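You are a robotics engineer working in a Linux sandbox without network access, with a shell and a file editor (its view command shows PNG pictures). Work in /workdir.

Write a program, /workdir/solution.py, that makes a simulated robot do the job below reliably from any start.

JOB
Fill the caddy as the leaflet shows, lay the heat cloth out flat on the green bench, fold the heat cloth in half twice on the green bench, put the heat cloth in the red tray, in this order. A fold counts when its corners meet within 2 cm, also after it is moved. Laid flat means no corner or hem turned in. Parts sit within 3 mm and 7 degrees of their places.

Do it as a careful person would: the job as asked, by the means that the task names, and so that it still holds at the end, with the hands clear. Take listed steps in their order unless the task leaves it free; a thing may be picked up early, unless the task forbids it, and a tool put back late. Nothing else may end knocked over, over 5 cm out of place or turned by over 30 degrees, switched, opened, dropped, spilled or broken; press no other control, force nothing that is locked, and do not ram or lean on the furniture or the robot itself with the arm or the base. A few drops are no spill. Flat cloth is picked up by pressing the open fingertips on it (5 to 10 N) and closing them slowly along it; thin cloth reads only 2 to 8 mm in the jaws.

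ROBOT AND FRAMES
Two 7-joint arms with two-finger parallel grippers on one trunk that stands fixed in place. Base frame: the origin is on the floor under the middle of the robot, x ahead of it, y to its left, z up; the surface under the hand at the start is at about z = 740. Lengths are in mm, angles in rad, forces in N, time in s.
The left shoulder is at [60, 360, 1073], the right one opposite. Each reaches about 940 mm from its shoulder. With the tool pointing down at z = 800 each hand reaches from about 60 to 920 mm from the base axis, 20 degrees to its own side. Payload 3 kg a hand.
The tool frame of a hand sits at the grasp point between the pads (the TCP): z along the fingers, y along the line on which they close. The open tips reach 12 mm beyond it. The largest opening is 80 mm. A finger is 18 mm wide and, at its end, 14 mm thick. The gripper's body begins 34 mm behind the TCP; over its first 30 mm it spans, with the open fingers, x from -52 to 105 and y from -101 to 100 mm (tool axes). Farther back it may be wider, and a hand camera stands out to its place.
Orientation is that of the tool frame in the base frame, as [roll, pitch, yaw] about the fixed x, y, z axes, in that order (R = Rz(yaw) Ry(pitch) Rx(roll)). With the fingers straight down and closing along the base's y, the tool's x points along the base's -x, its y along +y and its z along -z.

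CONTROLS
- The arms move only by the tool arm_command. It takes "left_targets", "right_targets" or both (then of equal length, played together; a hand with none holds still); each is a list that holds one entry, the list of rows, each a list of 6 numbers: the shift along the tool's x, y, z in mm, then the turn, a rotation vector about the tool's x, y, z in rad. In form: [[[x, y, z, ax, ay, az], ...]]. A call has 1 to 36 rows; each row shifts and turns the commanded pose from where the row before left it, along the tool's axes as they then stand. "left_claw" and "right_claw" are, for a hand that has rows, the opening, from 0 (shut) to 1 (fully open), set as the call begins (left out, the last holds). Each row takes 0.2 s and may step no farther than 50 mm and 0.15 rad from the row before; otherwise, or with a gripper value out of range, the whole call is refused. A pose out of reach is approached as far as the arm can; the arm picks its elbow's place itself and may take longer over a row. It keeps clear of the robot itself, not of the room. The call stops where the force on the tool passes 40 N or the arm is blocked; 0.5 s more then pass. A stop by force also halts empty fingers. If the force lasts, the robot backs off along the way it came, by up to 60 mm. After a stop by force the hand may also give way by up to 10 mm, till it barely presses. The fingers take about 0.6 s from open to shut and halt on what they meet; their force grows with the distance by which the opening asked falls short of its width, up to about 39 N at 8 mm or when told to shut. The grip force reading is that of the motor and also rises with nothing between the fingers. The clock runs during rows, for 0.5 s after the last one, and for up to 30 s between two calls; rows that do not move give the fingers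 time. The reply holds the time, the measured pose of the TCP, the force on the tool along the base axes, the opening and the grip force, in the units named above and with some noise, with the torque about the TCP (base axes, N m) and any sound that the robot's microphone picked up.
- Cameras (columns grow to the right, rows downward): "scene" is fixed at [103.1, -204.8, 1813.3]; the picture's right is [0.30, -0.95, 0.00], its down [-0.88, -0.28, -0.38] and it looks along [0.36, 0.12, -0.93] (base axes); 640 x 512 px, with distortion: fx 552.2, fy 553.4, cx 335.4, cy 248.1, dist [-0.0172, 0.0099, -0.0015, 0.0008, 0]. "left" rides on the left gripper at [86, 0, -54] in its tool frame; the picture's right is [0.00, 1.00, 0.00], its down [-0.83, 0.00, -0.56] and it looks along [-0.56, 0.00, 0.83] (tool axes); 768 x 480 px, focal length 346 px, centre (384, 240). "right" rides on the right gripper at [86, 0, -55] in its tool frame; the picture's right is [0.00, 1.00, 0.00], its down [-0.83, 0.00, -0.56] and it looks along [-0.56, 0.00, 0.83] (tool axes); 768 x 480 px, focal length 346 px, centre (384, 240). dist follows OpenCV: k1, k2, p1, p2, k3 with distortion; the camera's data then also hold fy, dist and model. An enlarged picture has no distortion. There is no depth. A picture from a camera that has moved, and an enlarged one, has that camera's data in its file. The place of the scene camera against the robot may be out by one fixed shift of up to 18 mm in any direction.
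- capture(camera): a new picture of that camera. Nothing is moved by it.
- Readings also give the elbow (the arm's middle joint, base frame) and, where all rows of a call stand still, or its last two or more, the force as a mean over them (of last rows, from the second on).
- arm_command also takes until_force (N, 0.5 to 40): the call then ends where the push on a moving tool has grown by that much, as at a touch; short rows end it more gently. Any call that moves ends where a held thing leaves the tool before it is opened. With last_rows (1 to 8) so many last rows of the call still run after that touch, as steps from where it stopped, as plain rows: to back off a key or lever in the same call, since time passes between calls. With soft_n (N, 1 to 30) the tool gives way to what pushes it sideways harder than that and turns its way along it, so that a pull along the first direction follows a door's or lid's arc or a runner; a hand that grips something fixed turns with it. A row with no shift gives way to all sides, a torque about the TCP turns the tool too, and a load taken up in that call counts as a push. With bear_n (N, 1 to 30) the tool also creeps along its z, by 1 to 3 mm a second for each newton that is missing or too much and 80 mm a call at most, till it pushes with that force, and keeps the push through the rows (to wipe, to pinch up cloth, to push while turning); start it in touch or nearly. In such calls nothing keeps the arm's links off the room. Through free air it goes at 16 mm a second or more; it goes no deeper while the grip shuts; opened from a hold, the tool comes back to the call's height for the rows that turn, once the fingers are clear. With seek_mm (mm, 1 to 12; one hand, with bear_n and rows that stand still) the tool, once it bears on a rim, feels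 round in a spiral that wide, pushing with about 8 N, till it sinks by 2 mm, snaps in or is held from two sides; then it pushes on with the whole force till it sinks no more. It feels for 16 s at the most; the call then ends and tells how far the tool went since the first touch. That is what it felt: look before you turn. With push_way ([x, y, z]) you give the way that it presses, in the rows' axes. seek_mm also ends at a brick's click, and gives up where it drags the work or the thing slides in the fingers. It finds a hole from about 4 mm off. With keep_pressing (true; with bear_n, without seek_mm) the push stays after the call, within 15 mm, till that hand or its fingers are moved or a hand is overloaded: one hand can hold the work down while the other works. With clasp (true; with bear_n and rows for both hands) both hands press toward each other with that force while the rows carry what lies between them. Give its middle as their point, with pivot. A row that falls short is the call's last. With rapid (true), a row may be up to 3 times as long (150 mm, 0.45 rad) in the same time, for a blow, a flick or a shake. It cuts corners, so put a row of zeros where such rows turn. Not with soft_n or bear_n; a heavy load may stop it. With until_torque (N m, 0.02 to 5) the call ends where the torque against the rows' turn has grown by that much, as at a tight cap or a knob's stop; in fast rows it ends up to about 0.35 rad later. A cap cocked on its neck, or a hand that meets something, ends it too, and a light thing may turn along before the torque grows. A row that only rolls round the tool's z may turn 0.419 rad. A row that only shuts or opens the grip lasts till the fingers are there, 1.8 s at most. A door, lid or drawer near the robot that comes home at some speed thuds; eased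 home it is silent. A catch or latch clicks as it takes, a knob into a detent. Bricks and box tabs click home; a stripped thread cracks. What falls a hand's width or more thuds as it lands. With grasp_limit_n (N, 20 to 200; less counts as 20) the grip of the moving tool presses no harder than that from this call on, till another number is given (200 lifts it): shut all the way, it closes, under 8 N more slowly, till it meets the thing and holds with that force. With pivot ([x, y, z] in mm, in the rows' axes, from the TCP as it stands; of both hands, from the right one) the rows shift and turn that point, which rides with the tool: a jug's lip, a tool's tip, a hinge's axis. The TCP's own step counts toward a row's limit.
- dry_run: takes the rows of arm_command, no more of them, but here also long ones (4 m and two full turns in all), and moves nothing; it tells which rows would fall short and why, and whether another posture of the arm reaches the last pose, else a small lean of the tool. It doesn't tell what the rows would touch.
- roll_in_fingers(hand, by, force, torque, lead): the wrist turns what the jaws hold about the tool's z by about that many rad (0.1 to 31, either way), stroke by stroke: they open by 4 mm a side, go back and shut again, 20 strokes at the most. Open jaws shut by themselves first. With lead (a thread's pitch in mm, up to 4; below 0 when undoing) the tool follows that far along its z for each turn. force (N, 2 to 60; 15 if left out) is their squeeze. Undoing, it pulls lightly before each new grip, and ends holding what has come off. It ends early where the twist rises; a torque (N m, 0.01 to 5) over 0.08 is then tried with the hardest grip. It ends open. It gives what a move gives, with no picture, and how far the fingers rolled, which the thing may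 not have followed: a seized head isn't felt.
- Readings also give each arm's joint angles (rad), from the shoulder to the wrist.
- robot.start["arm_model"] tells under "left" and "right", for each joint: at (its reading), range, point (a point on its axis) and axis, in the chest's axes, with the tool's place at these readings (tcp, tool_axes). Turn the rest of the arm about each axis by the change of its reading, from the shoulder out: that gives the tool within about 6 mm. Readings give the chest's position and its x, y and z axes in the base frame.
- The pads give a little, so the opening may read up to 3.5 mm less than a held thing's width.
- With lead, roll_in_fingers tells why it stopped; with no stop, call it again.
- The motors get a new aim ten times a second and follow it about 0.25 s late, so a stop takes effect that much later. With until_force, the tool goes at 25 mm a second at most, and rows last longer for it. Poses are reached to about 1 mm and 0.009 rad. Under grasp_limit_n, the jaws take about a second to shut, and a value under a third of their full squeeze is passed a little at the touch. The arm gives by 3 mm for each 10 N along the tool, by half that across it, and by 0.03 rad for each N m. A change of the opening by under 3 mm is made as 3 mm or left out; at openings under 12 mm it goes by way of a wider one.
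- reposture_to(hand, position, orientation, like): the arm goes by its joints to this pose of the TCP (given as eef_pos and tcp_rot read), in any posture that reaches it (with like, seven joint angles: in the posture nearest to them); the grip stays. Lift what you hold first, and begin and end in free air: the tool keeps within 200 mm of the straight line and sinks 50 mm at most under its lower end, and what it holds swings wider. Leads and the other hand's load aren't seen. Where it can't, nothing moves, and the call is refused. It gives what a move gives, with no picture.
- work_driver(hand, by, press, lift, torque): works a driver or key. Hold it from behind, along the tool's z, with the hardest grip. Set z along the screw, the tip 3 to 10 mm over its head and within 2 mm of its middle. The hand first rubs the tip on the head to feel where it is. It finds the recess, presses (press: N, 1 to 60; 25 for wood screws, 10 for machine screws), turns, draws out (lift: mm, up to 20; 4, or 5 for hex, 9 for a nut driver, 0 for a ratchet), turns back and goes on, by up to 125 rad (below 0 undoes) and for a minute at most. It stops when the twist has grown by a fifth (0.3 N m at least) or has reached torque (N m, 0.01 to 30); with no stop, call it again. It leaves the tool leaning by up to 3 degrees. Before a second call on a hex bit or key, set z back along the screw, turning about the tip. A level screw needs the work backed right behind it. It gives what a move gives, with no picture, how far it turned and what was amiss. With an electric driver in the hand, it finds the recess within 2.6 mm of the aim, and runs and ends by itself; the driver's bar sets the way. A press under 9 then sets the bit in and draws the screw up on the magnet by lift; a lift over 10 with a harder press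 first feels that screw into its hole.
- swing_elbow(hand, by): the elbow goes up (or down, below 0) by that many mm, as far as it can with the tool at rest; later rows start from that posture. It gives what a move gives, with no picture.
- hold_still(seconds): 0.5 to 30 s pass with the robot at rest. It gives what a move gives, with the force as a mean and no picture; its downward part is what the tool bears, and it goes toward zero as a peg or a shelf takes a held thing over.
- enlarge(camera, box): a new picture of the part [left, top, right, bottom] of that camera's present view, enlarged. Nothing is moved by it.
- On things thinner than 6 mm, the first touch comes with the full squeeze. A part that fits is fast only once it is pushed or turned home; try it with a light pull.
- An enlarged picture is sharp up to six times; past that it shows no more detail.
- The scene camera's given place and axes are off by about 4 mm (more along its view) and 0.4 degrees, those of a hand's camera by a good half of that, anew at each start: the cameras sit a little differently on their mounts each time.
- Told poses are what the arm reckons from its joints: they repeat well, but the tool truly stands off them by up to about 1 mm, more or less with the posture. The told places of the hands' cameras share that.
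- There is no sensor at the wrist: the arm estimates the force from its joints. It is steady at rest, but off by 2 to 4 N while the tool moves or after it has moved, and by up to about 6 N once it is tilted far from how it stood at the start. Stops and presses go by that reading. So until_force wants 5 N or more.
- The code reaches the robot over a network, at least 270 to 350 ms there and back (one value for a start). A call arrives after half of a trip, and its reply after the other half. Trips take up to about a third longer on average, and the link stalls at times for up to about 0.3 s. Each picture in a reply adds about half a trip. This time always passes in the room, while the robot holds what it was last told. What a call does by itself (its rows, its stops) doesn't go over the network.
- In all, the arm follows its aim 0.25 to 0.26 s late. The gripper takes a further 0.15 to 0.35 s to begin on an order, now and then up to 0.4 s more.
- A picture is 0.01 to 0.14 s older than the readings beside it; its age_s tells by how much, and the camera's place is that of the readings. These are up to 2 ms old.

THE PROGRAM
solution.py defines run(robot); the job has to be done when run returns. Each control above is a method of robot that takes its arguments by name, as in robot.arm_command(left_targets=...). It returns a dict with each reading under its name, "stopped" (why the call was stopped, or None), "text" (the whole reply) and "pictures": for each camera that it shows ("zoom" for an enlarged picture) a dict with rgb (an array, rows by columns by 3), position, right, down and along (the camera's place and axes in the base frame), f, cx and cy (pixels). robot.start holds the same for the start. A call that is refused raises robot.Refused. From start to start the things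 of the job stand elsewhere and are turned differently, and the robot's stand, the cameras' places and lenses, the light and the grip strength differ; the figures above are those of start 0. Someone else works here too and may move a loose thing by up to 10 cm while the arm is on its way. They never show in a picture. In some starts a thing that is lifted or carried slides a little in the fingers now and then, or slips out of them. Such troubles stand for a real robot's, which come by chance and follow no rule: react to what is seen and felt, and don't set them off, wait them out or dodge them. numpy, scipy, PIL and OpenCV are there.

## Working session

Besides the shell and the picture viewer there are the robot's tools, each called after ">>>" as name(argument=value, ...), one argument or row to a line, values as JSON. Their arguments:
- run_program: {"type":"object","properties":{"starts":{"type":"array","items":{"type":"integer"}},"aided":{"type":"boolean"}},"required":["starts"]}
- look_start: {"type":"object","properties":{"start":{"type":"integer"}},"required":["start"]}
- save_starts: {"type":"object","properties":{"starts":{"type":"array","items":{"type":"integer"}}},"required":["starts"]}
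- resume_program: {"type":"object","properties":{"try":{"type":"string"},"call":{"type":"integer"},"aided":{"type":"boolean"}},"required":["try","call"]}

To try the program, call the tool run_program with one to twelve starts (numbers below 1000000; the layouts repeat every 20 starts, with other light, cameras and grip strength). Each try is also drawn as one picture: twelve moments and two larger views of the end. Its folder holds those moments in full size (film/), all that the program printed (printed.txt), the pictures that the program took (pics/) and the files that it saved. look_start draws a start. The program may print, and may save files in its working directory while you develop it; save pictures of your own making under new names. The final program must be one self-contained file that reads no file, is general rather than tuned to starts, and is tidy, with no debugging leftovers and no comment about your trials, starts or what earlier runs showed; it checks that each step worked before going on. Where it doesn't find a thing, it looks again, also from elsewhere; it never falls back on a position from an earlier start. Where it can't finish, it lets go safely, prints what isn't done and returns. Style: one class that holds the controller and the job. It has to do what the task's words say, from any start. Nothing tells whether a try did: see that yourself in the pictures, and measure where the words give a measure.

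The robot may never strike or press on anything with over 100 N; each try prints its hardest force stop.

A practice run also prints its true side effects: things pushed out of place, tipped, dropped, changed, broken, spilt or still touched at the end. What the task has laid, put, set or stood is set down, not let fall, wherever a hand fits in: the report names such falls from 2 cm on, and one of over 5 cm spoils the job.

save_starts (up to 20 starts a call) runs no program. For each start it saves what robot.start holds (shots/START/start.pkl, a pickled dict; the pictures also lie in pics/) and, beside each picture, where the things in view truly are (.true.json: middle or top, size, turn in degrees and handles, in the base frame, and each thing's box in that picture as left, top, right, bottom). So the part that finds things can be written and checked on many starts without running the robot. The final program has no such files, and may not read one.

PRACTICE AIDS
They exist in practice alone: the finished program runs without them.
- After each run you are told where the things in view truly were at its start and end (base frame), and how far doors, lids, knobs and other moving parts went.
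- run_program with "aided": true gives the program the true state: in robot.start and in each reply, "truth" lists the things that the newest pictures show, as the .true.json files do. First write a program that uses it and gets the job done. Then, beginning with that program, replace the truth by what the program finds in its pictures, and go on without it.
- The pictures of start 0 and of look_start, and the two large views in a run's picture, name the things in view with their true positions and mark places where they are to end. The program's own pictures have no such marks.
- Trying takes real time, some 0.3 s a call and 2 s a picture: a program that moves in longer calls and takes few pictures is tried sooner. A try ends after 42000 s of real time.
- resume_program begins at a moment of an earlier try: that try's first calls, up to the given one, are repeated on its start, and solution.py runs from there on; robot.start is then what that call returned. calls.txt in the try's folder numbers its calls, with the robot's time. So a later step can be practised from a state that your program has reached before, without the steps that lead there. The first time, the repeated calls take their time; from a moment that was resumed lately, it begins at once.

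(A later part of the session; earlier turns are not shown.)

```bash
cd /workdir && cat src/20_hand.py src/40_control.py
```

```text
# ---------------------------------------------------------------- the hand and its ways
# A tool pose is (x, y, z, yaw, pitch, roll). With all angles zero the fingers point down, close
# along y, and the camera is on the robot's side. Pitch leans the wrist away from the camera.

DOWN = Rotation.from_euler('y', 180, degrees=True)
SHOULDERS = {'left': np.array([60.0, 360.0, 1073.0]), 'right': np.array([60.0, -360.0, 1073.0])}
OTHER = {'left': 'right', 'right': 'left'}
WRIST_REACH = (292.0, 768.0)
OUTWARD = {'left': -90.0, 'right': 90.0}  # yaws at which the hands face each other, cameras outward
LEAFLET_TOP = BENCH + 265
CARRY = HOLE_FLOOR + TUBE.height + 28  # height at which the foot of a part clears all others


def orientation(poses):
    return Rotation.from_euler('ZYX', np.asarray(poses, float)[..., 3:], degrees=True) * DOWN


def tool_pose(place, height, yaw=0.0, pitch=0.0, roll=0.0):
    return np.array([place[0], place[1], height, yaw, pitch, roll], float)


def raised(poses, height):
    poses = np.array(poses, float)
    poses[..., 2] = height
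    return poses


def pose_with(point, place, pose):
    """The pose, shifted so that a point of the tool's frame comes to a place."""
    return np.r_[place - orientation(pose).apply(point), pose[3:]]


def rows_between(poses):
    """The rows of a command that leads through the poses."""
    turns = orientation(poses)
    back = turns[:-1].inv()
    return np.hstack([back.apply(np.diff(poses[:, :3], axis=0)), (back * turns[1:]).as_rotvec()]).tolist()


def wrist_offset(hand, poses):
    """From the shoulder to the wrist."""
    return poses[..., :3] - 210 * orientation(poses).apply(UP) - SHOULDERS[hand]


def strain(hand, poses):
    """How far poses go beyond the arm's easy range, in mm of reach or degrees of twist."""
    offset = wrist_offset(hand, poses)
    twist = (poses[..., 3] - bearing(offset.T)) * (1 if hand == 'left' else -1)
    return np.max([WRIST_REACH[0] - norm(offset), norm(offset) - WRIST_REACH[1], -200 - twist, twist - 110], 0)


def within_reach(hand, poses):
    """The poses, shifted toward or away from the shoulder as far as the arm needs it."""
    offset = wrist_offset(hand, poses)
    low, high = (np.sqrt(np.maximum(limit ** 2 - offset[:, 2] ** 2, 0)) for limit in WRIST_REACH)
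    level = norm(offset[:, :2])
    poses = poses.copy()
    poses[:, :2] += unit(offset[:, :2]) * (np.clip(level, low, high) - level)[:, None]
    return poses


def clearance(poses, opening, points, closing=False):
    """For each pose, how near the hand comes to any of the points; negative where it covers one."""
    half, inner = opening / 2, -1e3 if closing else opening / 2
    boxes = np.array([  # spans along the tool's x, sideways from its middle, and behind the TCP
        (-9, 9, inner, half + 14, -12, 6), (-9, 9, inner, half + 17, 6, 12), (-9, 9, inner, half + 21, 12, 17),
        (-10, 10, inner, half + 26, 17, 35), (-21, 21, -1e3, 101, 34, 100), (-27, 27, -1e3, 101, 55, 100),
        (-52, 0, -1e3, 17, 44, 100), (0, 80, -1e3, 17, 69, 100), (75, 106, -1e3, 16, 49, 100),
        (-58, 58, -1e3, 58, 100, 280)], np.float32)
    poses = np.atleast_2d(poses)
    nearest = np.full(len(poses), 60.0)
    for index, (pose, axes) in enumerate(zip(poses, orientation(poses).as_matrix())):
        local = ((points - pose[:3]) @ axes * (1, 1, -1)).astype(np.float32)
        local[:, 1] = np.abs(local[:, 1])
        local = local[(np.abs(local[:, :2]).max(1) < 150) & (local[:, 2] > -50), None]
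        if len(local):
            outside = np.maximum(boxes[:, ::2] - local, local - boxes[:, 1::2])
            nearest[index] = (norm(np.maximum(outside, 0)) + np.minimum(outside.max(-1), 0)).min()
    return nearest


def part_points(name, pose, foot=BENCH):
    """Points on the surface of an upright part."""
    part = PARTS[name]
    rim = placed(ring(part.radius, 16, part.square)[0], pose)
    top = part.height if name in TUBE_COLOURS else part.band[1]
    layers = [at(rim, foot + height) for height in np.arange(top, 20, -9)]
    return np.vstack(layers + [at([pose] * 3, foot + np.linspace(top, part.height, 3))])


def caddy_points(pose):
    return at(placed(grid((-85, -55), (86, 56), 10).reshape(-1, 2), pose), CADDY_TOP)


def leaflet_points(pose):
    points = grid((0, -216), (193, 217), 12).reshape(-1, 2)
    heights = np.interp(points[:, 0], (0, 136, 160, 193), (BENCH + 15, LEAFLET_TOP, LEAFLET_TOP, BENCH + 15))
    return at(placed(points, pose), heights)


def tray_points(pose):
    return at(placed(ring(115, 80, square=True)[0], pose), BENCH + 30)


def grip_options(name, pose, height, pitch, shift, opening, points):
    """The tool poses within reach that hold a standing part, with the room that each leaves."""
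    yaws = pose[2] + np.arange(-450, 451, 90 if PARTS[name].square else 5)
    poses = np.column_stack([at(pose[:2] + heading(yaws) * shift, height), yaws, 0 * yaws + pitch, 0 * yaws])
    strains = np.maximum(strain('left', poses), strain('left', poses + (0, 0, 70, 0, 0, 0)))
    poses, strains = poses[strains < 0], strains[strains < 0]
    room = clearance(poses, opening, points[norm(points[:, :2] - pose[:2]) < 230]) if len(poses) else strains
    return poses, room, 0.02 * np.maximum(strains + 30, 0)


def plan_transfers(name, start, goal, floor, points):
    """Ways to take a part from one pose to another, best first.

    The hand keeps its lean, so that the part stays upright. A deep grip holds best; where neighbours
    leave no room for it, it is higher or off centre, or ends a little above the floor of the hole.
    """
    part = PARTS[name]
    shifts, drops = ((0, -4, 4), (0, 6, 12, 16) if floor > BENCH else (0,)) if part.square else ((0,), (0,))
    plans = []
    for grip, pitch, shift, drop in product(part.grips, range(-30, 31, 10), shifts, drops):
        base = 0.15 * (grip - part.grips[0]) + max(0.04 * pitch, -0.08 * pitch) + 0.2 * abs(shift) + 0.13 * drop
        if len(plans) >= 8 and base > sorted(plan.cost for plan in plans)[7]:
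            continue
        picks, pick_room, pick_cost = grip_options(name, start, BENCH + grip, pitch, shift,
                                                   2 * part.radius + 14, points)
        places, room, cost = grip_options(name, goal, floor + drop + grip, pitch, shift, 2 * part.radius + 3, points)
        pick_cost = pick_cost + 0.06 * np.maximum(12 - pick_room, 0) ** 2 + 1e3 * (pick_room < 2)
        cost = cost + 0.25 * np.maximum(3 - room, 0) ** 2 + 1e3 * (room < -4)
        costs = base + pick_cost[:, None] + cost + 0.003 * np.abs(picks[:, 3:4] - places[:, 3])
        if costs.size and costs.min() < 1e3:
            pick, place = np.unravel_index(costs.argmin(), costs.shape)
            plans.append(Record(pick=picks[pick], place=places[place], shift=shift, drop=drop, cost=costs.min(),
                                room=(pick_room[pick], room[place]), carry=CARRY + grip))
    return sorted(plans, key=lambda plan: plan.cost)[:8]


def plan_rightings(name, pose, points):
    """Ways to grip a part that lies, best first, each with the pitch at which the hand sets it down.

    A hand that leans far enough can stand the part up. Otherwise it only takes it to a better place.
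    """
    part = PARTS[name]
    middle, plans = part.band[1] / 2, []
    for turn, pitch, share in product(range(-540, 541, 180), (-27, -14, 0, 15, 30, 48), (0.45, 0.6, 0.75)):
        place = placed((2 * middle * share - middle, 0), pose)
        pick = tool_pose(place, BENCH + 17 - 2 * (pitch == 0), pose[2] + turn, pitch)
        upright = pitch == (-27 if turn % 360 else 48)
        room = clearance(pick, 2 * part.radius + 16, points)[0] if strain('left', pick) < 0 else -1
        if room > 2:
            foot = at(placed((-middle, 0), pose), BENCH + part.radius) if upright else at(place, BENCH)
            plans.append(Record(pick=pick, foot=foot, upright=upright,
                                pitch=pitch + upright * (90 if turn % 360 else -90),
                                cost=abs(share - 0.6) * 10 - min(room, 12) - 8 * upright))
    return sorted(plans, key=lambda plan: plan.cost)[:8]


class Unfinished(Exception):
    """A step of the job could not be done."""


class Job:
    """The controller of both arms, and the job that it does with them."""

    def __init__(self, robot):
        self.robot = robot
        self.readings = robot.hold_still(seconds=0.5)
        self.cameras = {hand: self.camera_on(hand) for hand in SHOULDERS}
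        self.parking = {'left': tool_pose((400, 330), 1080, -40), 'right': tool_pose((400, -350), 1080, 20)}
        self.bench = self.leaflet = self.tray = self.caddy = self.covered = self.square = None
        self.loose = []    # parts that stand on the bench
        self.seated = []   # parts that stand in the caddy

    # ------------------------------------------------------------ moving

    def pose(self, hand):
        """The tool's pose, with its yaw counted on through the turns that the wrist has made."""
        turn = Rotation.from_euler('xyz', self.readings[hand + '_tcp_rot']) * DOWN.inv()
        pose = np.r_[self.readings[hand + '_eef_pos'], turn.as_euler('ZYX', degrees=True)]
        twist = np.degrees(self.readings[hand + '_joint angles'][6]) * (1 if hand == 'left' else -1)
        rough = bearing(wrist_offset(hand, pose)) + twist
        pose[3] = rough + wrap(pose[3] - rough)
        return pose

    def width(self, hand):
        return self.readings[hand + '_gripper_width']

    def force(self, hand):
        return np.array(self.readings[hand + '_wrist_force'])

    def steps(self, paths, step):
        """The hands' common way through their paths, as poses by row and hand. All end together."""
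        ways = [np.vstack([self.pose(hand), path]) for hand, path in paths.items()]
        corners = np.stack([np.pad(way, ((max(map(len, ways)) - len(way), 0), (0, 0)), 'edge') for way in ways], 1)
        poses = [corners[0]]
        for start, end in zip(corners, corners[1:]):
            turn = (orientation(start).inv() * orientation(start + (end - start) / 100)).magnitude() * 100
            count = max(norm(end[:, :3] - start[:, :3]).max() / step, turn.max() / 0.14, 0.5)
            poses.extend(np.linspace(start, end, int(np.ceil(count)) + 1)[1:])
        return np.array(poses)

    def move(self, paths, step=48.0, opening=None, rest=0, **options):
        """Lead each hand through its pose or list of poses. False if stopped or left short."""
        poses = self.steps(paths, step)
        poses = np.concatenate([poses] + [poses[-1:]] * rest)
        for first in range(0, len(poses) - 1, 36):
            command = dict(options)
            for index, hand in enumerate(paths):
                command[hand + '_targets'] = [rows_between(poses[first:first + 37, index])]
                if opening is not None:
                    command[hand + '_claw'] = (opening[hand] if isinstance(opening, dict) else opening) / 80
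            self.readings = self.robot.arm_command(**command)
            goals = poses[first:first + 37][-1]
            missed = max(norm(self.pose(hand)[:3] - goal[:3]) for hand, goal in zip(paths, goals))
            if self.readings['stopped'] or missed > 12:
                return False
        return True

    def grip(self, hands, opening, rows=1, **options):
        """Set the opening of hands that stand still, or with None keep it."""
        for hand in hands:
            options[hand + '_targets'] = [[[0.0] * 6] * rows]
            if opening is not None:
                options[hand + '_claw'] = opening / 80
        self.readings = self.robot.arm_command(**options)

    def can_follow(self, paths):
        """Whether the arms can go along these paths from where they are."""
        poses = self.steps(paths, 48.0)
        poses = poses[np.unique(np.linspace(0, len(poses) - 1, 37).astype(int))]
        rows = {hand + '_targets': [rows_between(poses[:, index])] for index, hand in enumerate(paths)}
        try:
            return 'every row is in reach' in self.robot.dry_run(**rows)['text']
        except self.robot.Refused:
            return False

    def way(self, hand, start, goal, height):
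        """Poses that lead up to a height at least, across within reach, and down to a goal."""
        def slow_climb(pose, top):  # among the things on the bench the rows are short
            return [raised(pose, level) for level in np.arange(pose[2] + 22, min(top - 10, 930), 22)]

        ends = raised([start, goal], 0)
        ends[:, 2] = np.maximum([start[2], goal[2]], height)
        count = 2 + int(max(norm(ends[1, :3] - ends[0, :3]) / 44, np.abs(ends[1, 3:] - ends[0, 3:]).sum() / 7.8))
        level = within_reach(hand, np.linspace(*ends, count))
        if self.leaflet is not None and height < LEAFLET_TOP + 40:
            if clearance(level, 60, leaflet_points(self.leaflet)).min() < 15:
                return self.way(hand, start, goal, height + 30)
        return np.vstack(slow_climb(start, ends[0, 2]) + [level] + slow_climb(goal, ends[1, 2])[::-1] + [goal])

    def travel(self, hand, goal, height, opening=None):
        """Go to a pose over the top of things, and come to rest there."""
        return self.move({hand: self.way(hand, self.pose(hand), goal, height)}, opening=opening, rest=1)

    def reach(self, hand, goal, height, opening=None):
        """Travel with an empty hand; where the arm jams, give it its usual posture and try again."""
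        if not self.travel(hand, goal, height, opening):
            self.reset_posture(hand)
            if not self.travel(hand, goal, height, opening):
                raise Unfinished(f'the {hand} hand cannot get to {np.round(goal[:3])}')

    def reset_posture(self, hand):
        self.move({hand: within_reach(hand, raised([self.pose(hand)], max(self.pose(hand)[2], 1090)))})
        home = tool_pose(SHOULDERS[hand] + (400, 0, 0), 1120)
        with suppress(self.robot.Refused):
            self.readings = self.robot.reposture_to(
                hand=hand, position=home[:3].tolist(), orientation=orientation(home).as_euler('xyz').tolist(),
                like=[0.1, 0.0, 0.1, 2.2, 0.0, 1.0, 0.2])

    # ------------------------------------------------------------ looking

    def tool(self, hand):
        return self.pose(hand)[:3], orientation(self.pose(hand))

    def camera_on(self, hand):
        """How a hand's camera sits on its tool."""
        view = make_view(self.robot.capture(camera=hand)['pictures'][hand], self.tool(hand), self.width(hand))
        tcp, turn = self.tool(hand)
        return Record(offset=turn.inv().apply(view.position - tcp), axes=turn.inv().as_matrix() @ view.axes,
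                      focal=view.focal, centre=view.centre, size=np.array(view.rgb.shape[1::-1]),
                      error=np.zeros(6), cast=None)

    def look(self, hand, target=None, half=0.0):
        """A view of a hand's camera: all of it, or enlarged to a half width around a target."""
        camera, (tcp, turn) = self.cameras[hand], self.tool(hand)
        if target is None:
            picture = self.robot.capture(camera=hand)['pictures'][hand]
        else:
            local = (turn.inv().apply(target - tcp) - camera.offset) @ camera.axes
            size = np.minimum(camera.size * half * camera.focal / local[2] / camera.size[1], camera.size / 2)
            middle = np.clip(camera.centre + camera.focal * local[:2] / local[2], size, camera.size - size)
            frame = np.r_[middle - size, middle + size].round().astype(int).tolist()
            picture = self.robot.enlarge(camera=hand, box=frame)['pictures']['zoom']
        view = make_view(picture, (tcp, turn), self.width(hand))
        view.cast = camera.cast
        mount(view, camera.error)
        return view

    def look_from(self, place, height, pitch=34.0, yaw=0.0, target=None, half=0.0, hand='left'):
        """A view with a hand's camera at a place; a pitch of 34 makes it look straight down."""
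        self.park(OTHER[hand])
        pose = pose_with(self.cameras[hand].offset, at(place, height), tool_pose(place, 0, yaw, pitch))
        self.reach(hand, within_reach(hand, pose[None])[0], min(pose[2], 1060), opening=80)
        return self.look(hand, target, half)

    def park(self, hand):
        """Take a hand out of the way; first straight away from the other one, if that is near."""
        pose, away = self.pose(hand), self.pose(hand)[:3] - self.pose(OTHER[hand])[:3]
        if norm(pose[:3] - self.parking[hand][:3]) > 20:
            if norm(away) < 230:
                aside = pose + np.r_[unit(away[:2]) * 100, 0, 0.4 * (OUTWARD[hand] - pose[3]), 0, 0]
                self.travel(hand, raised(aside, max(pose[2], 930)), 930)
            self.reach(hand, self.parking[hand], 1000, opening=80)

    def things(self, but=None):
        """Points on each thing that rises high above the bench."""
        return ([caddy_points(self.caddy), leaflet_points(self.leaflet)]
                + [part_points(part.name, part.pose) for part in self.loose if part is not but]
                + [part_points(part.name, self.hole_pose(part.hole), HOLE_FLOOR) for part in self.seated])

    def obstacles(self, but=None):
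        return np.vstack(self.things(but) + [tray_points(self.tray)])
```

```bash
cd /workdir && cat src/50_caddy.py src/30_cloth_vision.py; cat dev/hooks.py dev/lab_base.py dev/run_lab2.py dev/mk.sh dev/L2.sh; cat dev/run_all.py dev/run_fold.py
```

```text
    # ------------------------------------------------------------ filling the caddy

    def survey(self, shift=0.0):
        """Views of the whole work area, with the bench, the leaflet, the tray and the caddy found in them."""
        views = [self.look_from((x - shift / 2, y + shift), 1230, pitch) for x, y, pitch in (
            (450, -20, 34), (450, 250, 34), (450, 520, 34), (570, 540, 15), (570, 300, 15), (570, 60, 15))]
        self.cameras['left'].cast = colour_cast(views)
        for view in views:
            view.cast = self.cameras['left'].cast
        self.bench = find_bench(views)
        self.leaflet = find_leaflet(views, self.bench)
        self.tray = find_tray(views, self.bench)
        self.parking['right'][1] = max(self.tray[1] - 60, -480)
        self.caddy, _ = find_caddy(views, self.bench, (220, -250), (900, 720))
        cells = grid((200, -300), (900, 700), 10).reshape(-1, 2)
        self.covered = cells[blend(views, 'bench', at(cells, BENCH))[0] < 0.3]
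        return views

    def calibrate_camera(self):
        """Use the caddy as a target, to learn how the left camera truly sits on its mount."""
        views = []
        for yaw, side, height in ((0, -90, 1040), (0, 50, 930), (-90, 0, 930), (-180, 0, 930)):
            self.reach('left', tool_pose(placed((-25, side), (*self.caddy[:2], yaw)), height, yaw), 930, opening=80)
            views.append(self.look('left', at(self.caddy, CADDY_TOP), 90))
        fit = calibrate(views, self.caddy)
        if fit is None:
            return None
        self.cameras['left'].error, self.caddy = fit
        return dot_colours(views, self.caddy)

    def room_at(self, cells):
        """How far places are from the caddy, the leaflet and the tray."""
        return np.min([gap(box(self.caddy, np.negative(CADDY_HALF), CADDY_HALF), cells),
                       gap(box(self.leaflet, (0, -210), (193, 210)), cells),
                       gap(box(self.tray, (-115, -115), (115, 115)), cells)], 0)

    def find_loose(self, views, names):
        """Find the named parts where they stand on the bench."""
        cells = grid((200, -400), (900, 720), 2.5).reshape(-1, 2)
        cells = cells[(gap(self.bench, cells) < 0) & (self.room_at(cells) > 8)]
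        for view in views:
            mount(view, self.cameras['left'].error)
        self.loose = [Record(name=name, pose=pose, sure=score > 0.5) for name in dict.fromkeys(names)
                      for pose, score in find_parts(views, name, cells, names.count(name)) if score > 0.28]

    def hole_pose(self, hole):
        return np.append(placed(hole, self.caddy), self.caddy[2])

    def fill_caddy(self):
        """Tubes by the dots at their holes, then the candles, the block and the glue."""
        for shift in (0, 50, -50):
            views = self.survey(shift)
            colours = self.calibrate_camera()
            if colours:
                break
        else:
            raise Unfinished('the caddy was not found')
        places = dict(zip(colours, TUBE_HOLES))
        waiting = [Record(name=name, hole=hole, step=step, failures=0) for name, hole, step in zip(
            TUBE_COLOURS + ('candle', 'candle', 'block', 'glue'),
            [places[colour] for colour in TUBE_COLOURS] + CANDLE_HOLES + [BLOCK_HOLE, GLUE_HOLE],
            (1, 1, 1, 1, 2, 2, 3, 4))]
        self.find_loose(views, [slot.name for slot in waiting])
        while waiting:
            slot = min(waiting, key=lambda slot: (slot.step, slot.failures // 3))
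            if self.seat_part(slot):
                waiting.remove(slot)
                self.seated.append(slot)
                waiting = waiting or self.empty_slots()
                if len(self.loose) >= len(waiting):
                    continue
            slot.failures += 1
            if slot.failures > 8:
                raise Unfinished(f'the {slot.name} part could not be put in the caddy')
            views = self.survey(40 * (slot.failures % 3 - 1))
            self.find_loose(views, [slot.name for slot in waiting])
            if slot in waiting and not any(part.sure for part in self.loose if part.name == slot.name):
                self.right_part(views, slot.name)

    def empty_slots(self):
        """Look down on the caddy, and give back the slots in which no part shows."""
        self.loose, empty = [], self.seated
        for shift in ((0, 0), (-50, 40), (-50, -40)):
            views = [self.look_from(self.caddy[:2] + shift, 1200, target=at(self.caddy, CADDY_TOP + 50), half=110)]
            empty = [slot for slot in empty if top_shows(views, slot.name, self.hole_pose(slot.hole), HOLE_FLOOR) < 0.3]
            if not empty:
                break
        self.seated = [slot for slot in self.seated if slot not in empty]
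        return empty

    def seat_part(self, slot):
        """Take a part to its hole, by way of a free spot on the bench if one grip will not do."""
        parts = [part for part in self.loose if part.name == slot.name]
        if not parts:
            return False
        part = max(parts, key=lambda part: (
            part.sure, clearance(tool_pose(part.pose, 810), 30, self.obstacles(part))[0]))
        plan = self.plan_transfer(part, self.hole_pose(slot.hole), HOLE_FLOOR)
        if plan is None and self.move_aside(part):
            plan = self.plan_transfer(part, self.hole_pose(slot.hole), HOLE_FLOOR)
        if not (plan and self.pick_part(part, plan)):
            return False
        if self.insert_part(part, plan, slot.hole):
            return True
        if self.holds(part):
            self.set_down(part, plan.place[4])
        return False

    def free_spot(self):
        """A pose on the bench, in easy reach and clear of everything, turned as the caddy is."""
        cells = grid((250, -200), (750, 700), 20).reshape(-1, 2)
        cells = cells[np.abs(norm(cells - SHOULDERS['left'][:2]) - 480) < 100]
        room = np.minimum(KDTree(np.vstack([self.obstacles()[:, :2], self.covered])).query(cells)[0],
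                          -gap(self.bench, cells))
        return np.append(cells[(np.minimum(room, 140) - 0.05 * norm(cells - self.caddy[:2])).argmax()], self.caddy[2])

    def plan_transfer(self, part, goal, floor):
        """The best way to take a part to a goal that the arm can follow, or None."""
        for plan in plan_transfers(part.name, part.pose, goal, floor, self.obstacles(part)):
            path = np.vstack([self.way('left', self.pose('left'), plan.pick, 930),
                              self.way('left', plan.pick, plan.place, plan.carry)])
            if self.can_follow({'left': path}):
                return plan
        return None

    def move_aside(self, part):
        """Stand a part on a free spot."""
        plan = self.plan_transfer(part, self.free_spot(), BENCH)
        return bool(plan) and self.pick_part(part, plan) and self.set_down(part, plan.place[4])

    def pick_part(self, part, plan):
        """Look closely at a standing part and grip it."""
        kind = PARTS[part.name]
        above = raised(plan.pick, max(895, BENCH + kind.height + 65))
        for stand in (above, within_reach('left', above[None] + (0, 0, 30, np.sign(-40 - above[3]) * 50, 0, 0))[0]):
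            self.reach('left', stand, 930, 2 * kind.radius + 14)
            pose, sure = fit_part(self.look('left', at(part.pose, BENCH + kind.height / 2), 70), part.name, part.pose)
            self.note('fit', part.name, pose, sure)
            if sure > 0.52:
                yaw = plan.pick[3] + (wrap(pose[2] - plan.pick[3], 90) if kind.square else 0)
                grip = tool_pose(pose[:2] + heading(yaw) * plan.shift, plan.pick[2], yaw, plan.pick[4])
                return self.move({'left': raised(grip, above[2] - 10)}) and self.take(part, grip, at(pose, BENCH))
        return False

    def take(self, part, grip, foot):
        """Come down on a part and grip it. Notes where its foot then is in the tool's frame."""
        opening = self.width('left')
        if not self.move({'left': grip}, step=22, rest=1):
            return False
        self.grip(['left'], 0)
        if not self.holds(part):
            self.grip(['left'], opening)
            return False
        tcp, turn = self.tool('left')
        part.foot = turn.inv().apply(foot - tcp) * (1, 0, 1)
        self.loose = [other for other in self.loose if other is not part]
        return True

    def holds(self, part):
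        return abs(self.width('left') - 2 * PARTS[part.name].radius + 1) < 3

    def foot(self, part):
        """Where the foot of the held part is."""
        tcp, turn = self.tool('left')
        return tcp + turn.apply(part.foot)

    def carry(self, part, place, height, pose):
        """Bring the held part over a place. False if it is no longer in the fingers."""
        goal = pose_with(part.foot, at(place, height), pose)
        self.travel('left', goal, goal[2] - height + CARRY)
        return self.holds(part)

    def lower(self, part, place, height, pose):
        """Lower the foot of the held part toward a place and height, till it touches."""
        self.move({'left': pose_with(part.foot, at(place, height), pose)}, step=5, until_force=6)
        self.note('depth', self.foot(part)[2], self.force('left'), self.width('left'))

    def let_go(self):
        self.grip(['left'], self.width('left') + 5)
        self.move({'left': raised(self.pose('left'), 930)}, step=22)

    def set_down(self, part, pitch, upright=True):
        """Put the held part on a free spot of the bench, with the hand at a pitch."""
        spot, now = self.free_spot(), self.pose('left')
        height = pose_with(part.foot, at(spot, BENCH), tool_pose(spot, 0, 0, pitch))[2]
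        poses, room, cost = grip_options(part.name, spot, height, pitch, 0, 40, self.obstacles())
        cost = cost - np.minimum(room, 30) + 0.01 * np.abs(poses[:, 3] - (now[3] if upright else -40))
        for pose in poses[np.argsort(cost)[:np.sum(room > 8)]][::1 if PARTS[part.name].square else 4]:
            if self.can_follow({'left': self.way('left', now, pose, height - BENCH + CARRY)}):
                break
        else:
            raise Unfinished(f'there is no place to set the {part.name} part down')
        if not self.carry(part, spot, BENCH + 30, pose):
            return False
        self.lower(part, spot, BENCH - 10, pose)
        part.pose, part.sure = np.append(self.foot(part)[:2], spot[2]), True
        self.let_go()
        if upright:
            self.loose.append(part)
        return True

    def right_part(self, views, name):
        """Look for a part that lies on the bench, and stand it up."""
        doubtful = [part for part in self.loose if part.name == name]
        self.loose = [part for part in self.loose if part.name != name]
        cells = grid((200, -250), (900, 720), 3)
        allowed = (gap(self.bench, cells) < 10) & (self.room_at(cells) > 3) & ~heap(views, cells)
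        for part in self.loose:
            allowed &= (norm(cells - part.pose[:2]) > 25) | (not part.sure)
        for _ in range(3):
            part = Record(name=name, pose=find_lying(views, name, cells, allowed)[0])
            allowed &= norm(cells - part.pose[:2]) > 45
            for _ in range(3):
                part.pose = self.inspect_lying(name, part.pose)
                if part.pose is None:
                    break
                if self.handle_lying(part):
                    return
        self.loose += doubtful

    def inspect_lying(self, name, rough):
        """The pose of a lying part from close above, or None if it is not there."""
        yaw = bearing(rough[:2] - SHOULDERS['left'][:2])
        view = self.look_from(rough, 1100, yaw=yaw, target=at(rough, BENCH), half=110)
        cells = grid(rough[:2] - 100, rough[:2] + 100, 1.5)
        pose, score = find_lying([view], name, cells, (self.room_at(cells) > 3) & ~heap([view], cells))
        self.note('lying', name, pose, score)
        return top_forward(view, name, pose) if score > 0.45 else None

    def handle_lying(self, part):
        """Stand a lying part up (then True), or else make room around it."""
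        for plan in plan_rightings(part.name, part.pose, self.obstacles()):
            if self.can_follow({'left': self.way('left', self.pose('left'), plan.pick, 960)}):
                self.note('righting', plan)
                self.reach('left', raised(plan.pick, 900), 960, 2 * PARTS[part.name].radius + 16)
                return (self.take(part, plan.pick, plan.foot) and self.set_down(part, plan.pitch, plan.upright)
                        and plan.upright)
        near = [other for other in self.loose if norm(other.pose[:2] - part.pose[:2]) < 150]
        if near:
            self.move_aside(min(near, key=lambda other: norm(other.pose[:2] - part.pose[:2])))
        return False

    def refit_caddy(self, part):
        """Measure the caddy again, with a part in the hand. False if it was not where it had been."""
        def view_of(half):
            view = self.look('left', at(self.caddy, CADDY_TOP), half)
            hide(view, self.foot(part) + list(product((-17, 17), (-17, 17), (-15, PARTS[part.name].height))))
            return view

        view = view_of(100)
        for slot in self.seated:
            hide(view, part_points(slot.name, self.hole_pose(slot.hole), HOLE_FLOOR))
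        pose, share = fit_outline([view], caddy_outline, self.caddy, (6, 4, 2, 1.2), True)
        self.note('caddy', pose - self.caddy, share)
        if share > 0.55:
            self.caddy = pose
            return True
        self.move({'left': within_reach('left', raised([self.pose('left')], 1120))}, rest=1)
        self.caddy, _ = find_caddy([view_of(500)], self.bench, self.caddy[:2] - 240, self.caddy[:2] + 240)
        return False

    def insert_part(self, part, plan, hole):
        """Carry the held part over its hole, aim, and lower it till it stands in it."""
        planned = self.caddy[2]
        for _ in range(3):
            back = heading(plan.place[3]) * min(plan.place[4], 0) * 4  # keeps the caddy in view
            if not self.carry(part, self.hole_pose(hole)[:2] + back, CARRY, plan.place):
                return False
            if self.refit_caddy(part):
                break
        else:
            return False
        pose = plan.place + (0, 0, 0, wrap(self.caddy[2] - planned), 0, 0)
        place = self.hole_pose(hole)
        if not (self.move({'left': [pose_with(part.foot, at(place, height), pose)
                                    for height in (CARRY, CADDY_TOP + 30)]}, step=22)
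                and self.move({'left': pose_with(part.foot, at(place, CADDY_TOP + 18), pose)}, step=6, rest=1)):
            return False
        for seek in (3, 6, 0):
            self.lower(part, place, HOLE_FLOOR + (plan.drop or -5), pose)
            held = self.holds(part)
            if not held or self.foot(part)[2] < CADDY_TOP - 6:
                self.let_go()
                return held or self.is_seated(part.name, hole)
< truncated lines 286-466 >
... else 'no')
_trace('reset_posture')
_look = Job.look
def _keep(self, hand, *a, **k):
    v = _look(self, hand, *a, **k); self.nv = getattr(self, 'nv', 0) + 1
    os.makedirs('views', exist_ok=True)
    pickle.dump(dict(png=cv2.imencode('.png', v.rgb.astype(np.uint8))[1], hand=hand, told=v.told, focal=v.focal, centre=v.centre, cast=v.cast, err=self.cameras[hand].error,
                     pose=self.pose(hand), poses={h: self.pose(h) for h in SHOULDERS}, width=self.width(hand), t=self.readings['t'], truth=getattr(self.robot, 'last_truth', None),
                     known={k: getattr(self, k, None) for k in ('caddy', 'leaflet', 'bench', 'tray')}), open(f'views/{self.nv:03d}.pkl', 'wb'))
    return v
Job.look = _keep
class Spy:
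    def __init__(s, robot): s.r = robot; s.last_truth = None; s.Refused = robot.Refused; s.start = robot.start
    def __getattr__(s, n):
        f = getattr(s.r, n)
        def g(**k):
            r = f(**k)
            if n in ('capture', 'enlarge') and r.get('truth') is not None: s.last_truth = r['truth']
            return r
        return g
def ortho(cloth):
    pts = at(cloth.cells, BENCH + np.where(cloth.mask, cv2.GaussianBlur(cloth.heights, (0, 0), 2), 1.5))
    v = cloth.views[-1]; im = sample(v, v.rgb, pts); free = sample(v, v.free, pts) > 0.99
    for v in cloth.views[:-1]:
        im[~free] = sample(v, v.rgb, pts)[~free]; free |= sample(v, v.free, pts) > 0.99
    im = im * 170 / np.percentile(im[cloth.mask].max(-1), 80)
    return np.ascontiguousarray(np.clip(im, 0, 255).astype(np.uint8)[::-1, ::-1])
def _show(self, cloth, plan, tag=''):
    os.makedirs('steps', exist_ok=True); self.ns = getattr(self, 'ns', 0) + 1
    im = ortho(cloth); n = im.shape[0]
    px = lambda p: tuple(int(round(n - 1 - a)) for a in ((np.asarray(p)[:2] - cloth.cells[0, 0]) / 1.25)[::-1])
    truth = [t for t in (getattr(self.robot, 'last_truth', None) or []) if 'own_corners' in t]
    pickle.dump(dict(cloth={k: v for k, v in vars(cloth).items() if k not in ('views', 'cells')}, origin=cloth.cells[0, 0], shape=cloth.cells.shape, im=cv2.imencode('.jpg', im, [1, 95])[1], truth=truth and truth[0],
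                     plan=plan, view=self.nv, t=self.readings['t'], known={k: getattr(self, k, None) for k in ('caddy', 'leaflet', 'bench', 'tray', 'square')}), open(f'steps/{self.ns:02d}.pkl', 'wb'))
    for t in truth:
        for i, c in enumerate(t['own_corners']): cv2.circle(im, px(c), 3, (0, 255, 255), -1); cv2.putText(im, str(i), px(np.array(c[:2]) + (4, -4)), 0, 0.6, (0, 255, 255), 2)
    for hand, p in (plan.pinches.items() if plan else []):
        d = across(heading(p.along)) * p.opening / 2
        cv2.line(im, px(p.place - d), px(p.place + d), (255, 0, 255) if hand == 'left' else (255, 255, 0), 2)
    if hasattr(plan, 'stroke'):
        cv2.arrowedLine(im, px(plan.poses[plan.hand]), px(plan.poses[plan.hand] + plan.stroke), (255, 0, 255) if plan.hand == 'left' else (255, 255, 0), 2)
        for h, p in plan.pinches.items(): cv2.circle(im, px(p.place), 6, (255, 0, 255) if h == 'left' else (255, 255, 0), 1)
    cv2.putText(im, f"{self.ns} t{self.readings['t']:.0f} {cloth.share:.2f} {tag}", (4, 20), 0, 0.7, (255, 255, 255), 2)
    cv2.imwrite(f'steps/{self.ns:02d}.png', im[..., ::-1])
    self.note('STEP', self.ns, truth and np.round(truth[0]['own_corners']).tolist(), plan and {h: (p.round(), round(plan.pinches[h].opening)) for h, p in plan.poses.items()})
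Job.show = _show
def save_state(job): pickle.dump({k: v for k, v in vars(job).items() if k not in ('robot', 'readings')}, open('state.pkl', 'wb'))
def restore(robot, src):
    job = Job(Spy(robot)); n = os.getcwd().split('start')[-1]
    vars(job).update(pickle.load(open(f'/workdir/runs/{src}_start{n}/state.pkl', 'rb'))); job.nv = job.ns = 0; job.parking['right'][1] = max(job.tray[1] - 60, -480)
    return job
def guarded(job, f):
    try: f(job)
    except Unfinished as e: job.note('UNFINISHED', e)
    except Exception: job.note(traceback.format_exc()); print('CRASH')
    job.note('end')
def corners_now(job):
    job.robot.capture(camera='left')
    t = [t for t in job.robot.last_truth if 'own_corners' in t]
    return np.array(t[0]['own_corners']) if t else None
_trace('grip', lambda s, r, a: (s.readings['stopped'], [(h, s.pose(h)[:3], s.force(h), s.width(h)) for h in a[0]]) if s.readings['stopped'] else None)
def _truth(self):
    t = [t for t in (self.robot.capture(camera='scene').get('truth') or []) if 'own_corners' in t] if self.robot.start.get('truth') else []
    if not t: return None
    c = np.array(t[0]['own_corners']); d = sorted(round(float(norm(a - b))) for a, b in combinations(c, 2))
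    if d[-1] < 120 or d[1] < 60: return (c - c[0] * (1, 1, 0) - (0, 0, 741)).astype(int).tolist() if d[-1] < 120 else '', d[-1:] if d[-1] < 120 else d[:2]
    return c.astype(int).tolist(), d
Job.truth = _truth
def C4(job):
    t = [t for t in job.robot.capture(camera='scene')['truth'] if 'own_corners' in t]
    return np.array(t[0]['own_corners'])
class Lab:
    def __init__(s, job):
        s.job = job; s.c = c = C4(job); a, b = (c[0] + c[3])[:2] / 2, (c[1] + c[2])[:2] / 2
        s.u = unit(b - a); s.v = across(s.u); s.mid = (c[2] + c[3])[:2] / 2
        job.note('start', s.uv(c))
    def uv(s, c): return np.c_[(c[:, :2] - s.mid) @ s.u, (c[:, :2] - s.mid) @ s.v, c[:, 2] - 741][[0, 3, 1, 2]].round().astype(int).tolist()
    def P(s, h, v, z=0, u=0, pitch=0, roll=0, turn=0):
        place = s.mid + s.v * v + s.u * u
        return pose_with(FINGERTIP, at(place, BENCH + z + 9 * abs(np.sin(np.radians(pitch)))), tool_pose(place, 0, bearing(s.u) + OUTWARD[h] + turn, pitch, roll))
    def state(s, tag, hand='right', half=75):
        j = s.job
        j.note(tag, [(j.pose(h)[2].round(1), j.width(h)) for h in SHOULDERS], s.uv(C4(j)), 'view', j.nv + 1)
        j.look(hand, at(j.pose(hand), min(j.pose(hand)[2] - 10, BENCH + 10) if j.pose(hand)[2] < 830 else j.pose(hand)[2] - 30), half)
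    def drag(s, h, d, F=5):
        j = s.job; j.grip([h], None, rows=3, bear_n=F)
        j.move({h: j.pose(h) + np.r_[s.v * d, 0, 0, 0, 0]}, step=3, rest=2, bear_n=F)
    def pinch(s, h, pose, to, F=7, high=6, show=False):
        j = s.job; j.touch({h: pose}, {h: high}); j.grip([h], None, rows=3, bear_n=F); pressed = {h: j.pose(h)}
        if show: s.state('pressed ')
        j.grip([h], to, rows=2, bear_n=F)
        if show: s.state('arched')
        j.shut_on_ridge(pressed)
    def rel(s, tag):
        j = s.job; c = C4(j); m, a, _ = j.line()
        j.note(tag, [j.width(h) for h in SHOULDERS], np.c_[turned(c[:, :2] - m, -a), c[:, 2] - 741][[0, 3, 2, 1]].astype(int).tolist(), max(round(float(norm(a - b))) for a, b in combinations(c, 2)))
    def scoop(s, h, pose, inward, F=6, stages=(33, 26, 19), show=False, share=1.0):
        j = s.job; j.touch({h: pose}, {h: 6}); j.grip([h], None, rows=3, bear_n=F); p = j.pose(h); w = j.width(h)
        if show: s.state('pressed %s' % j.pose(h)[3:].round(1))
        for o in stages:
            p = p + np.r_[inward * (w - o) / 2 * share, 0, 0, 0, 0]; w = o
            j.move({h: raised(p, j.pose(h)[2])}, step=2, opening=o, rest=1, bear_n=F)
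        if show: s.state('arched')
        j.shut_on_ridge({h: p})
    def lay(s, poses, place=(530., -90, -30), show=True):
        j = s.job; paths = folding_paths(Record(poses=poses), np.array(place), 3.5)
        for first, last, step, rest in ((0, 1, 15, 0), (1, 3, 30, 4), (3, 5, 35, 0), (5, 7, 18, 0)):
            j.move({hand: path[first:last] for hand, path in paths.items()}, step=step, rest=rest)
            if last in (3, 7): s.rel('hang' if last == 3 else 'laid')
            if last in (3, 7) and show: s.state('', half=110)
        return paths
    def rel1(s, tag, h, a):
        j = s.job; c = C4(j); m = j.pose(h)
        j.note(tag, j.width(h), m[2].round(), np.c_[turned(c[:, :2] - m[:2], -a), c[:, 2] - 741][[0, 3, 2, 1]].astype(int).tolist(), max(round(float(norm(a - b))) for a, b in combinations(c, 2)))
    def watch(s, target, half=170):
        j = s.job; j.note('side view', j.nv + 1); j.look('right', np.array(target, float), half)
    def top(s):
        j = s.job; c = C4(j); cl = j.see_cloth(np.array([500., -80])); j.note('top view', j.nv)
        q = fit_quadrangle(cl.outline); j.note('sides', norm(np.roll(q, -1, 0) - q), j.truth())
def run(robot):
    guarded(restore(robot, '043'), lambda job: exp(job, Lab(job)))
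def C4(job):
    t = [t for t in job.robot.capture(camera='scene')['truth'] if 'own_corners' in t]
    return np.array(t[0]['own_corners'])
class Lab:
    def __init__(s, job):
        s.job = job; s.c = c = C4(job); a, b = (c[0] + c[3])[:2] / 2, (c[1] + c[2])[:2] / 2
        s.u = unit(b - a); s.v = across(s.u); s.mid = (c[2] + c[3])[:2] / 2
        job.note('start', s.uv(c))
    def uv(s, c): return np.c_[(c[:, :2] - s.mid) @ s.u, (c[:, :2] - s.mid) @ s.v, c[:, 2] - 741][[0, 3, 1, 2]].round().astype(int).tolist()
    def P(s, h, v, z=0, u=0, pitch=0, roll=0, turn=0):
        place = s.mid + s.v * v + s.u * u
        return pose_with(FINGERTIP, at(place, BENCH + z + 9 * abs(np.sin(np.radians(pitch)))), tool_pose(place, 0, bearing(s.u) + OUTWARD[h] + turn, pitch, roll))
    def state(s, tag, hand='right', half=75):
        j = s.job
        j.note(tag, [(j.pose(h)[2].round(1), j.width(h)) for h in SHOULDERS], s.uv(C4(j)), 'view', j.nv + 1)
        j.look(hand, at(j.pose(hand), min(j.pose(hand)[2] - 10, BENCH + 10) if j.pose(hand)[2] < 830 else j.pose(hand)[2] - 30), half)
    def drag(s, h, d, F=5):
        j = s.job; j.grip([h], None, rows=3, bear_n=F)
        j.move({h: j.pose(h) + np.r_[s.v * d, 0, 0, 0, 0]}, step=3, rest=2, bear_n=F)
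    def pinch(s, h, pose, to, F=7, high=6, show=False):
        j = s.job; j.touch({h: pose}, {h: high}); j.grip([h], None, rows=3, bear_n=F); pressed = {h: j.pose(h)}
        if show: s.state('pressed ')
        j.grip([h], to, rows=2, bear_n=F)
        if show: s.state('arched')
        j.shut_on_ridge(pressed)
    def rel(s, tag):
        j = s.job; c = C4(j); m, a, _ = j.line()
        j.note(tag, [j.width(h) for h in SHOULDERS], np.c_[turned(c[:, :2] - m, -a), c[:, 2] - 741][[0, 3, 2, 1]].astype(int).tolist(), max(round(float(norm(a - b))) for a, b in combinations(c, 2)))
    def scoop(s, h, pose, inward, F=6, stages=(33, 26, 19), show=False, share=1.0):
        j = s.job; j.touch({h: pose}, {h: 6}); j.grip([h], None, rows=3, bear_n=F); p = j.pose(h); w = j.width(h)
        if show: s.state('pressed %s' % j.pose(h)[3:].round(1))
        for o in stages:
            p = p + np.r_[inward * (w - o) / 2 * share, 0, 0, 0, 0]; w = o
            j.move({h: raised(p, j.pose(h)[2])}, step=2, opening=o, rest=1, bear_n=F)
        if show: s.state('arched')
        j.shut_on_ridge({h: p})
    def lay(s, poses, place=(530., -90, -30), show=True):
        j = s.job; paths = folding_paths(Record(poses=poses), np.array(place), 3.5)
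        for first, last, step, rest in ((0, 1, 15, 0), (1, 3, 30, 4), (3, 5, 35, 0), (5, 7, 18, 0)):
            j.move({hand: path[first:last] for hand, path in paths.items()}, step=step, rest=rest)
            if last in (3, 7): s.rel('hang' if last == 3 else 'laid')
            if last in (3, 7) and show: s.state('', half=110)
        return paths
    def rel1(s, tag, h, a):
        j = s.job; c = C4(j); m = j.pose(h)
        j.note(tag, j.width(h), m[2].round(), np.c_[turned(c[:, :2] - m[:2], -a), c[:, 2] - 741][[0, 3, 2, 1]].astype(int).tolist(), max(round(float(norm(a - b))) for a, b in combinations(c, 2)))
    def watch(s, target, half=170):
        j = s.job; j.note('side view', j.nv + 1); j.look('right', np.array(target, float), half)
    def top(s):
        j = s.job; c = C4(j); cl = j.see_cloth(np.array([500., -80])); j.note('top view', j.nv)
        q = fit_quadrangle(cl.outline); j.note('sides', norm(np.roll(q, -1, 0) - q), j.truth())
def run(robot):
    guarded(restore(robot, '043'), lambda job: exp(job, Lab(job)))
def exp(job, L):
    R = 'right'; job.see_tray()
    cloth = job.see_cloth(L.mid + L.v * 82)
    middle, inward = side_toward(fit_quadrangle(cloth.outline), bearing(L.v)); lead = bearing(across(inward) * np.sign(across(inward) @ -L.u))
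    place = np.array([490., -70, lead]); sign = np.sign(across(heading(lead)) @ inward)
    plan = job.approach([p for p in quartering_plans(middle, inward, lead, [place], job.obstacles()) if R in p.poses])
    job.pinch(plan.poses, {R: 10}); job.lay_folded({R: plan.path[:-1]})
    end = plan.path[-2]; A = lead; out = heading(A + 45 * sign); spot = placed((88, 0), place)
    lean = lambda share: np.r_[0, 0, 0, end[3] + 45 * sign * share, end[4] + (plan.poses[R][4] - end[4]) * share, 0]
    Q = lambda ahead, rise, share=1: pose_with(FINGERTIP, at(spot + out * ahead, BENCH + 3.4 + rise), lean(share))
    def stand():
        job.move({R: [Q(0, 8, 0.25), Q(0, 7, 0.5), Q(0, 6, 0.75), Q(0, 5), Q(-3, 4)]}, step=4, rest=3); L.rel1('bent', R, A)
        job.grip([R], 18, rows=2); job.move({R: Q(0, 40)}, step=5, rest=8); L.rel1('let go', R, A)
        job.note('fin view', job.nv + 1); job.look(R, at(spot, BENCH + 10), 70)
    def regrip():
        job.move({R: Q(7, 40)}, step=10, opening=36, rest=2)
        job.move({R: Q(7, 3.5)}, step=5, rest=2); L.state('down %s' % job.force(R))
        for o, a in ((24, 2), (13, -3)):
            job.move({R: Q(a, 3.5)}, step=3, opening=o, rest=1)
        job.move({R: Q(-5, 5)}, step=3, rest=1); job.grip([R], 0, rows=2); L.state('held')
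        back = np.r_[-heading(A), 0, 0, 0, 0]
        job.move({R: [Q(-5, 20, 0.75), Q(-5, 40, 0.5), Q(-5, 70, 0.25) + back * 5, Q(0, 110, 0) + back * 20, Q(0, 265, 0) + back * 150]}, step=15, rest=3); L.rel1('up', R, A)
    def lay():
        job.move({R: plan.path[2:4]}, step=22, rest=4); L.rel1('hang', R, place[2])
        job.move({R: plan.path[4:6]}, step=35)
        job.move({R: plan.path[6:8]}, step=18); L.rel1('laid', R, place[2])
    stand(); regrip(); lay(); stand(); regrip(); lay()
    job.grip([R], 20, rows=2); job.move({R: plan.path[-1]}, step=5); L.rel1('let go', R, A)
    job.rise([R]); job.see_cloth(place[:2]); job.note('top view', job.nv)
#!/bin/bash
cd /workdir; cat dev/lab_base.py - > dev/run_lab2.py; cp dev/run_lab2.py /tmp/lab_$(ls runs | tail -1).py; ./build.sh run_lab2
#!/bin/bash
cd /workdir; a=""; for r in "$@"; do d=$(ls -d runs/$r* | tail -1); grep -v "end$\|\] grip\|\] pressed\|STEP\|cloth (" $d/log.txt | cut -d' ' -f2- | cut -c1-220 | tr -d "'"; a="$a $r:$(grep ' view ' $d/log.txt | awk '{print $NF}' | paste -sd,)"; done
C=${C:-6} W=${W:-260} python dev/Z.py $a
def body(job):
    job.fill_caddy(); save_state(job); job.note('CADDY DONE')
    job.tidy_cloth(); job.note('ALL DONE')
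def run(robot): guarded(Job(Spy(robot)), body)
def exp(job):
    job.home = job.tray.copy()
    if job.cameras['right'].cast is None: job.see_tray()
    job.align_camera('left')
    job.finish(job.see_cloth(job.square[:2])); job.note('ALL DONE')
def run(robot): guarded(restore(robot, '043'), exp)
```

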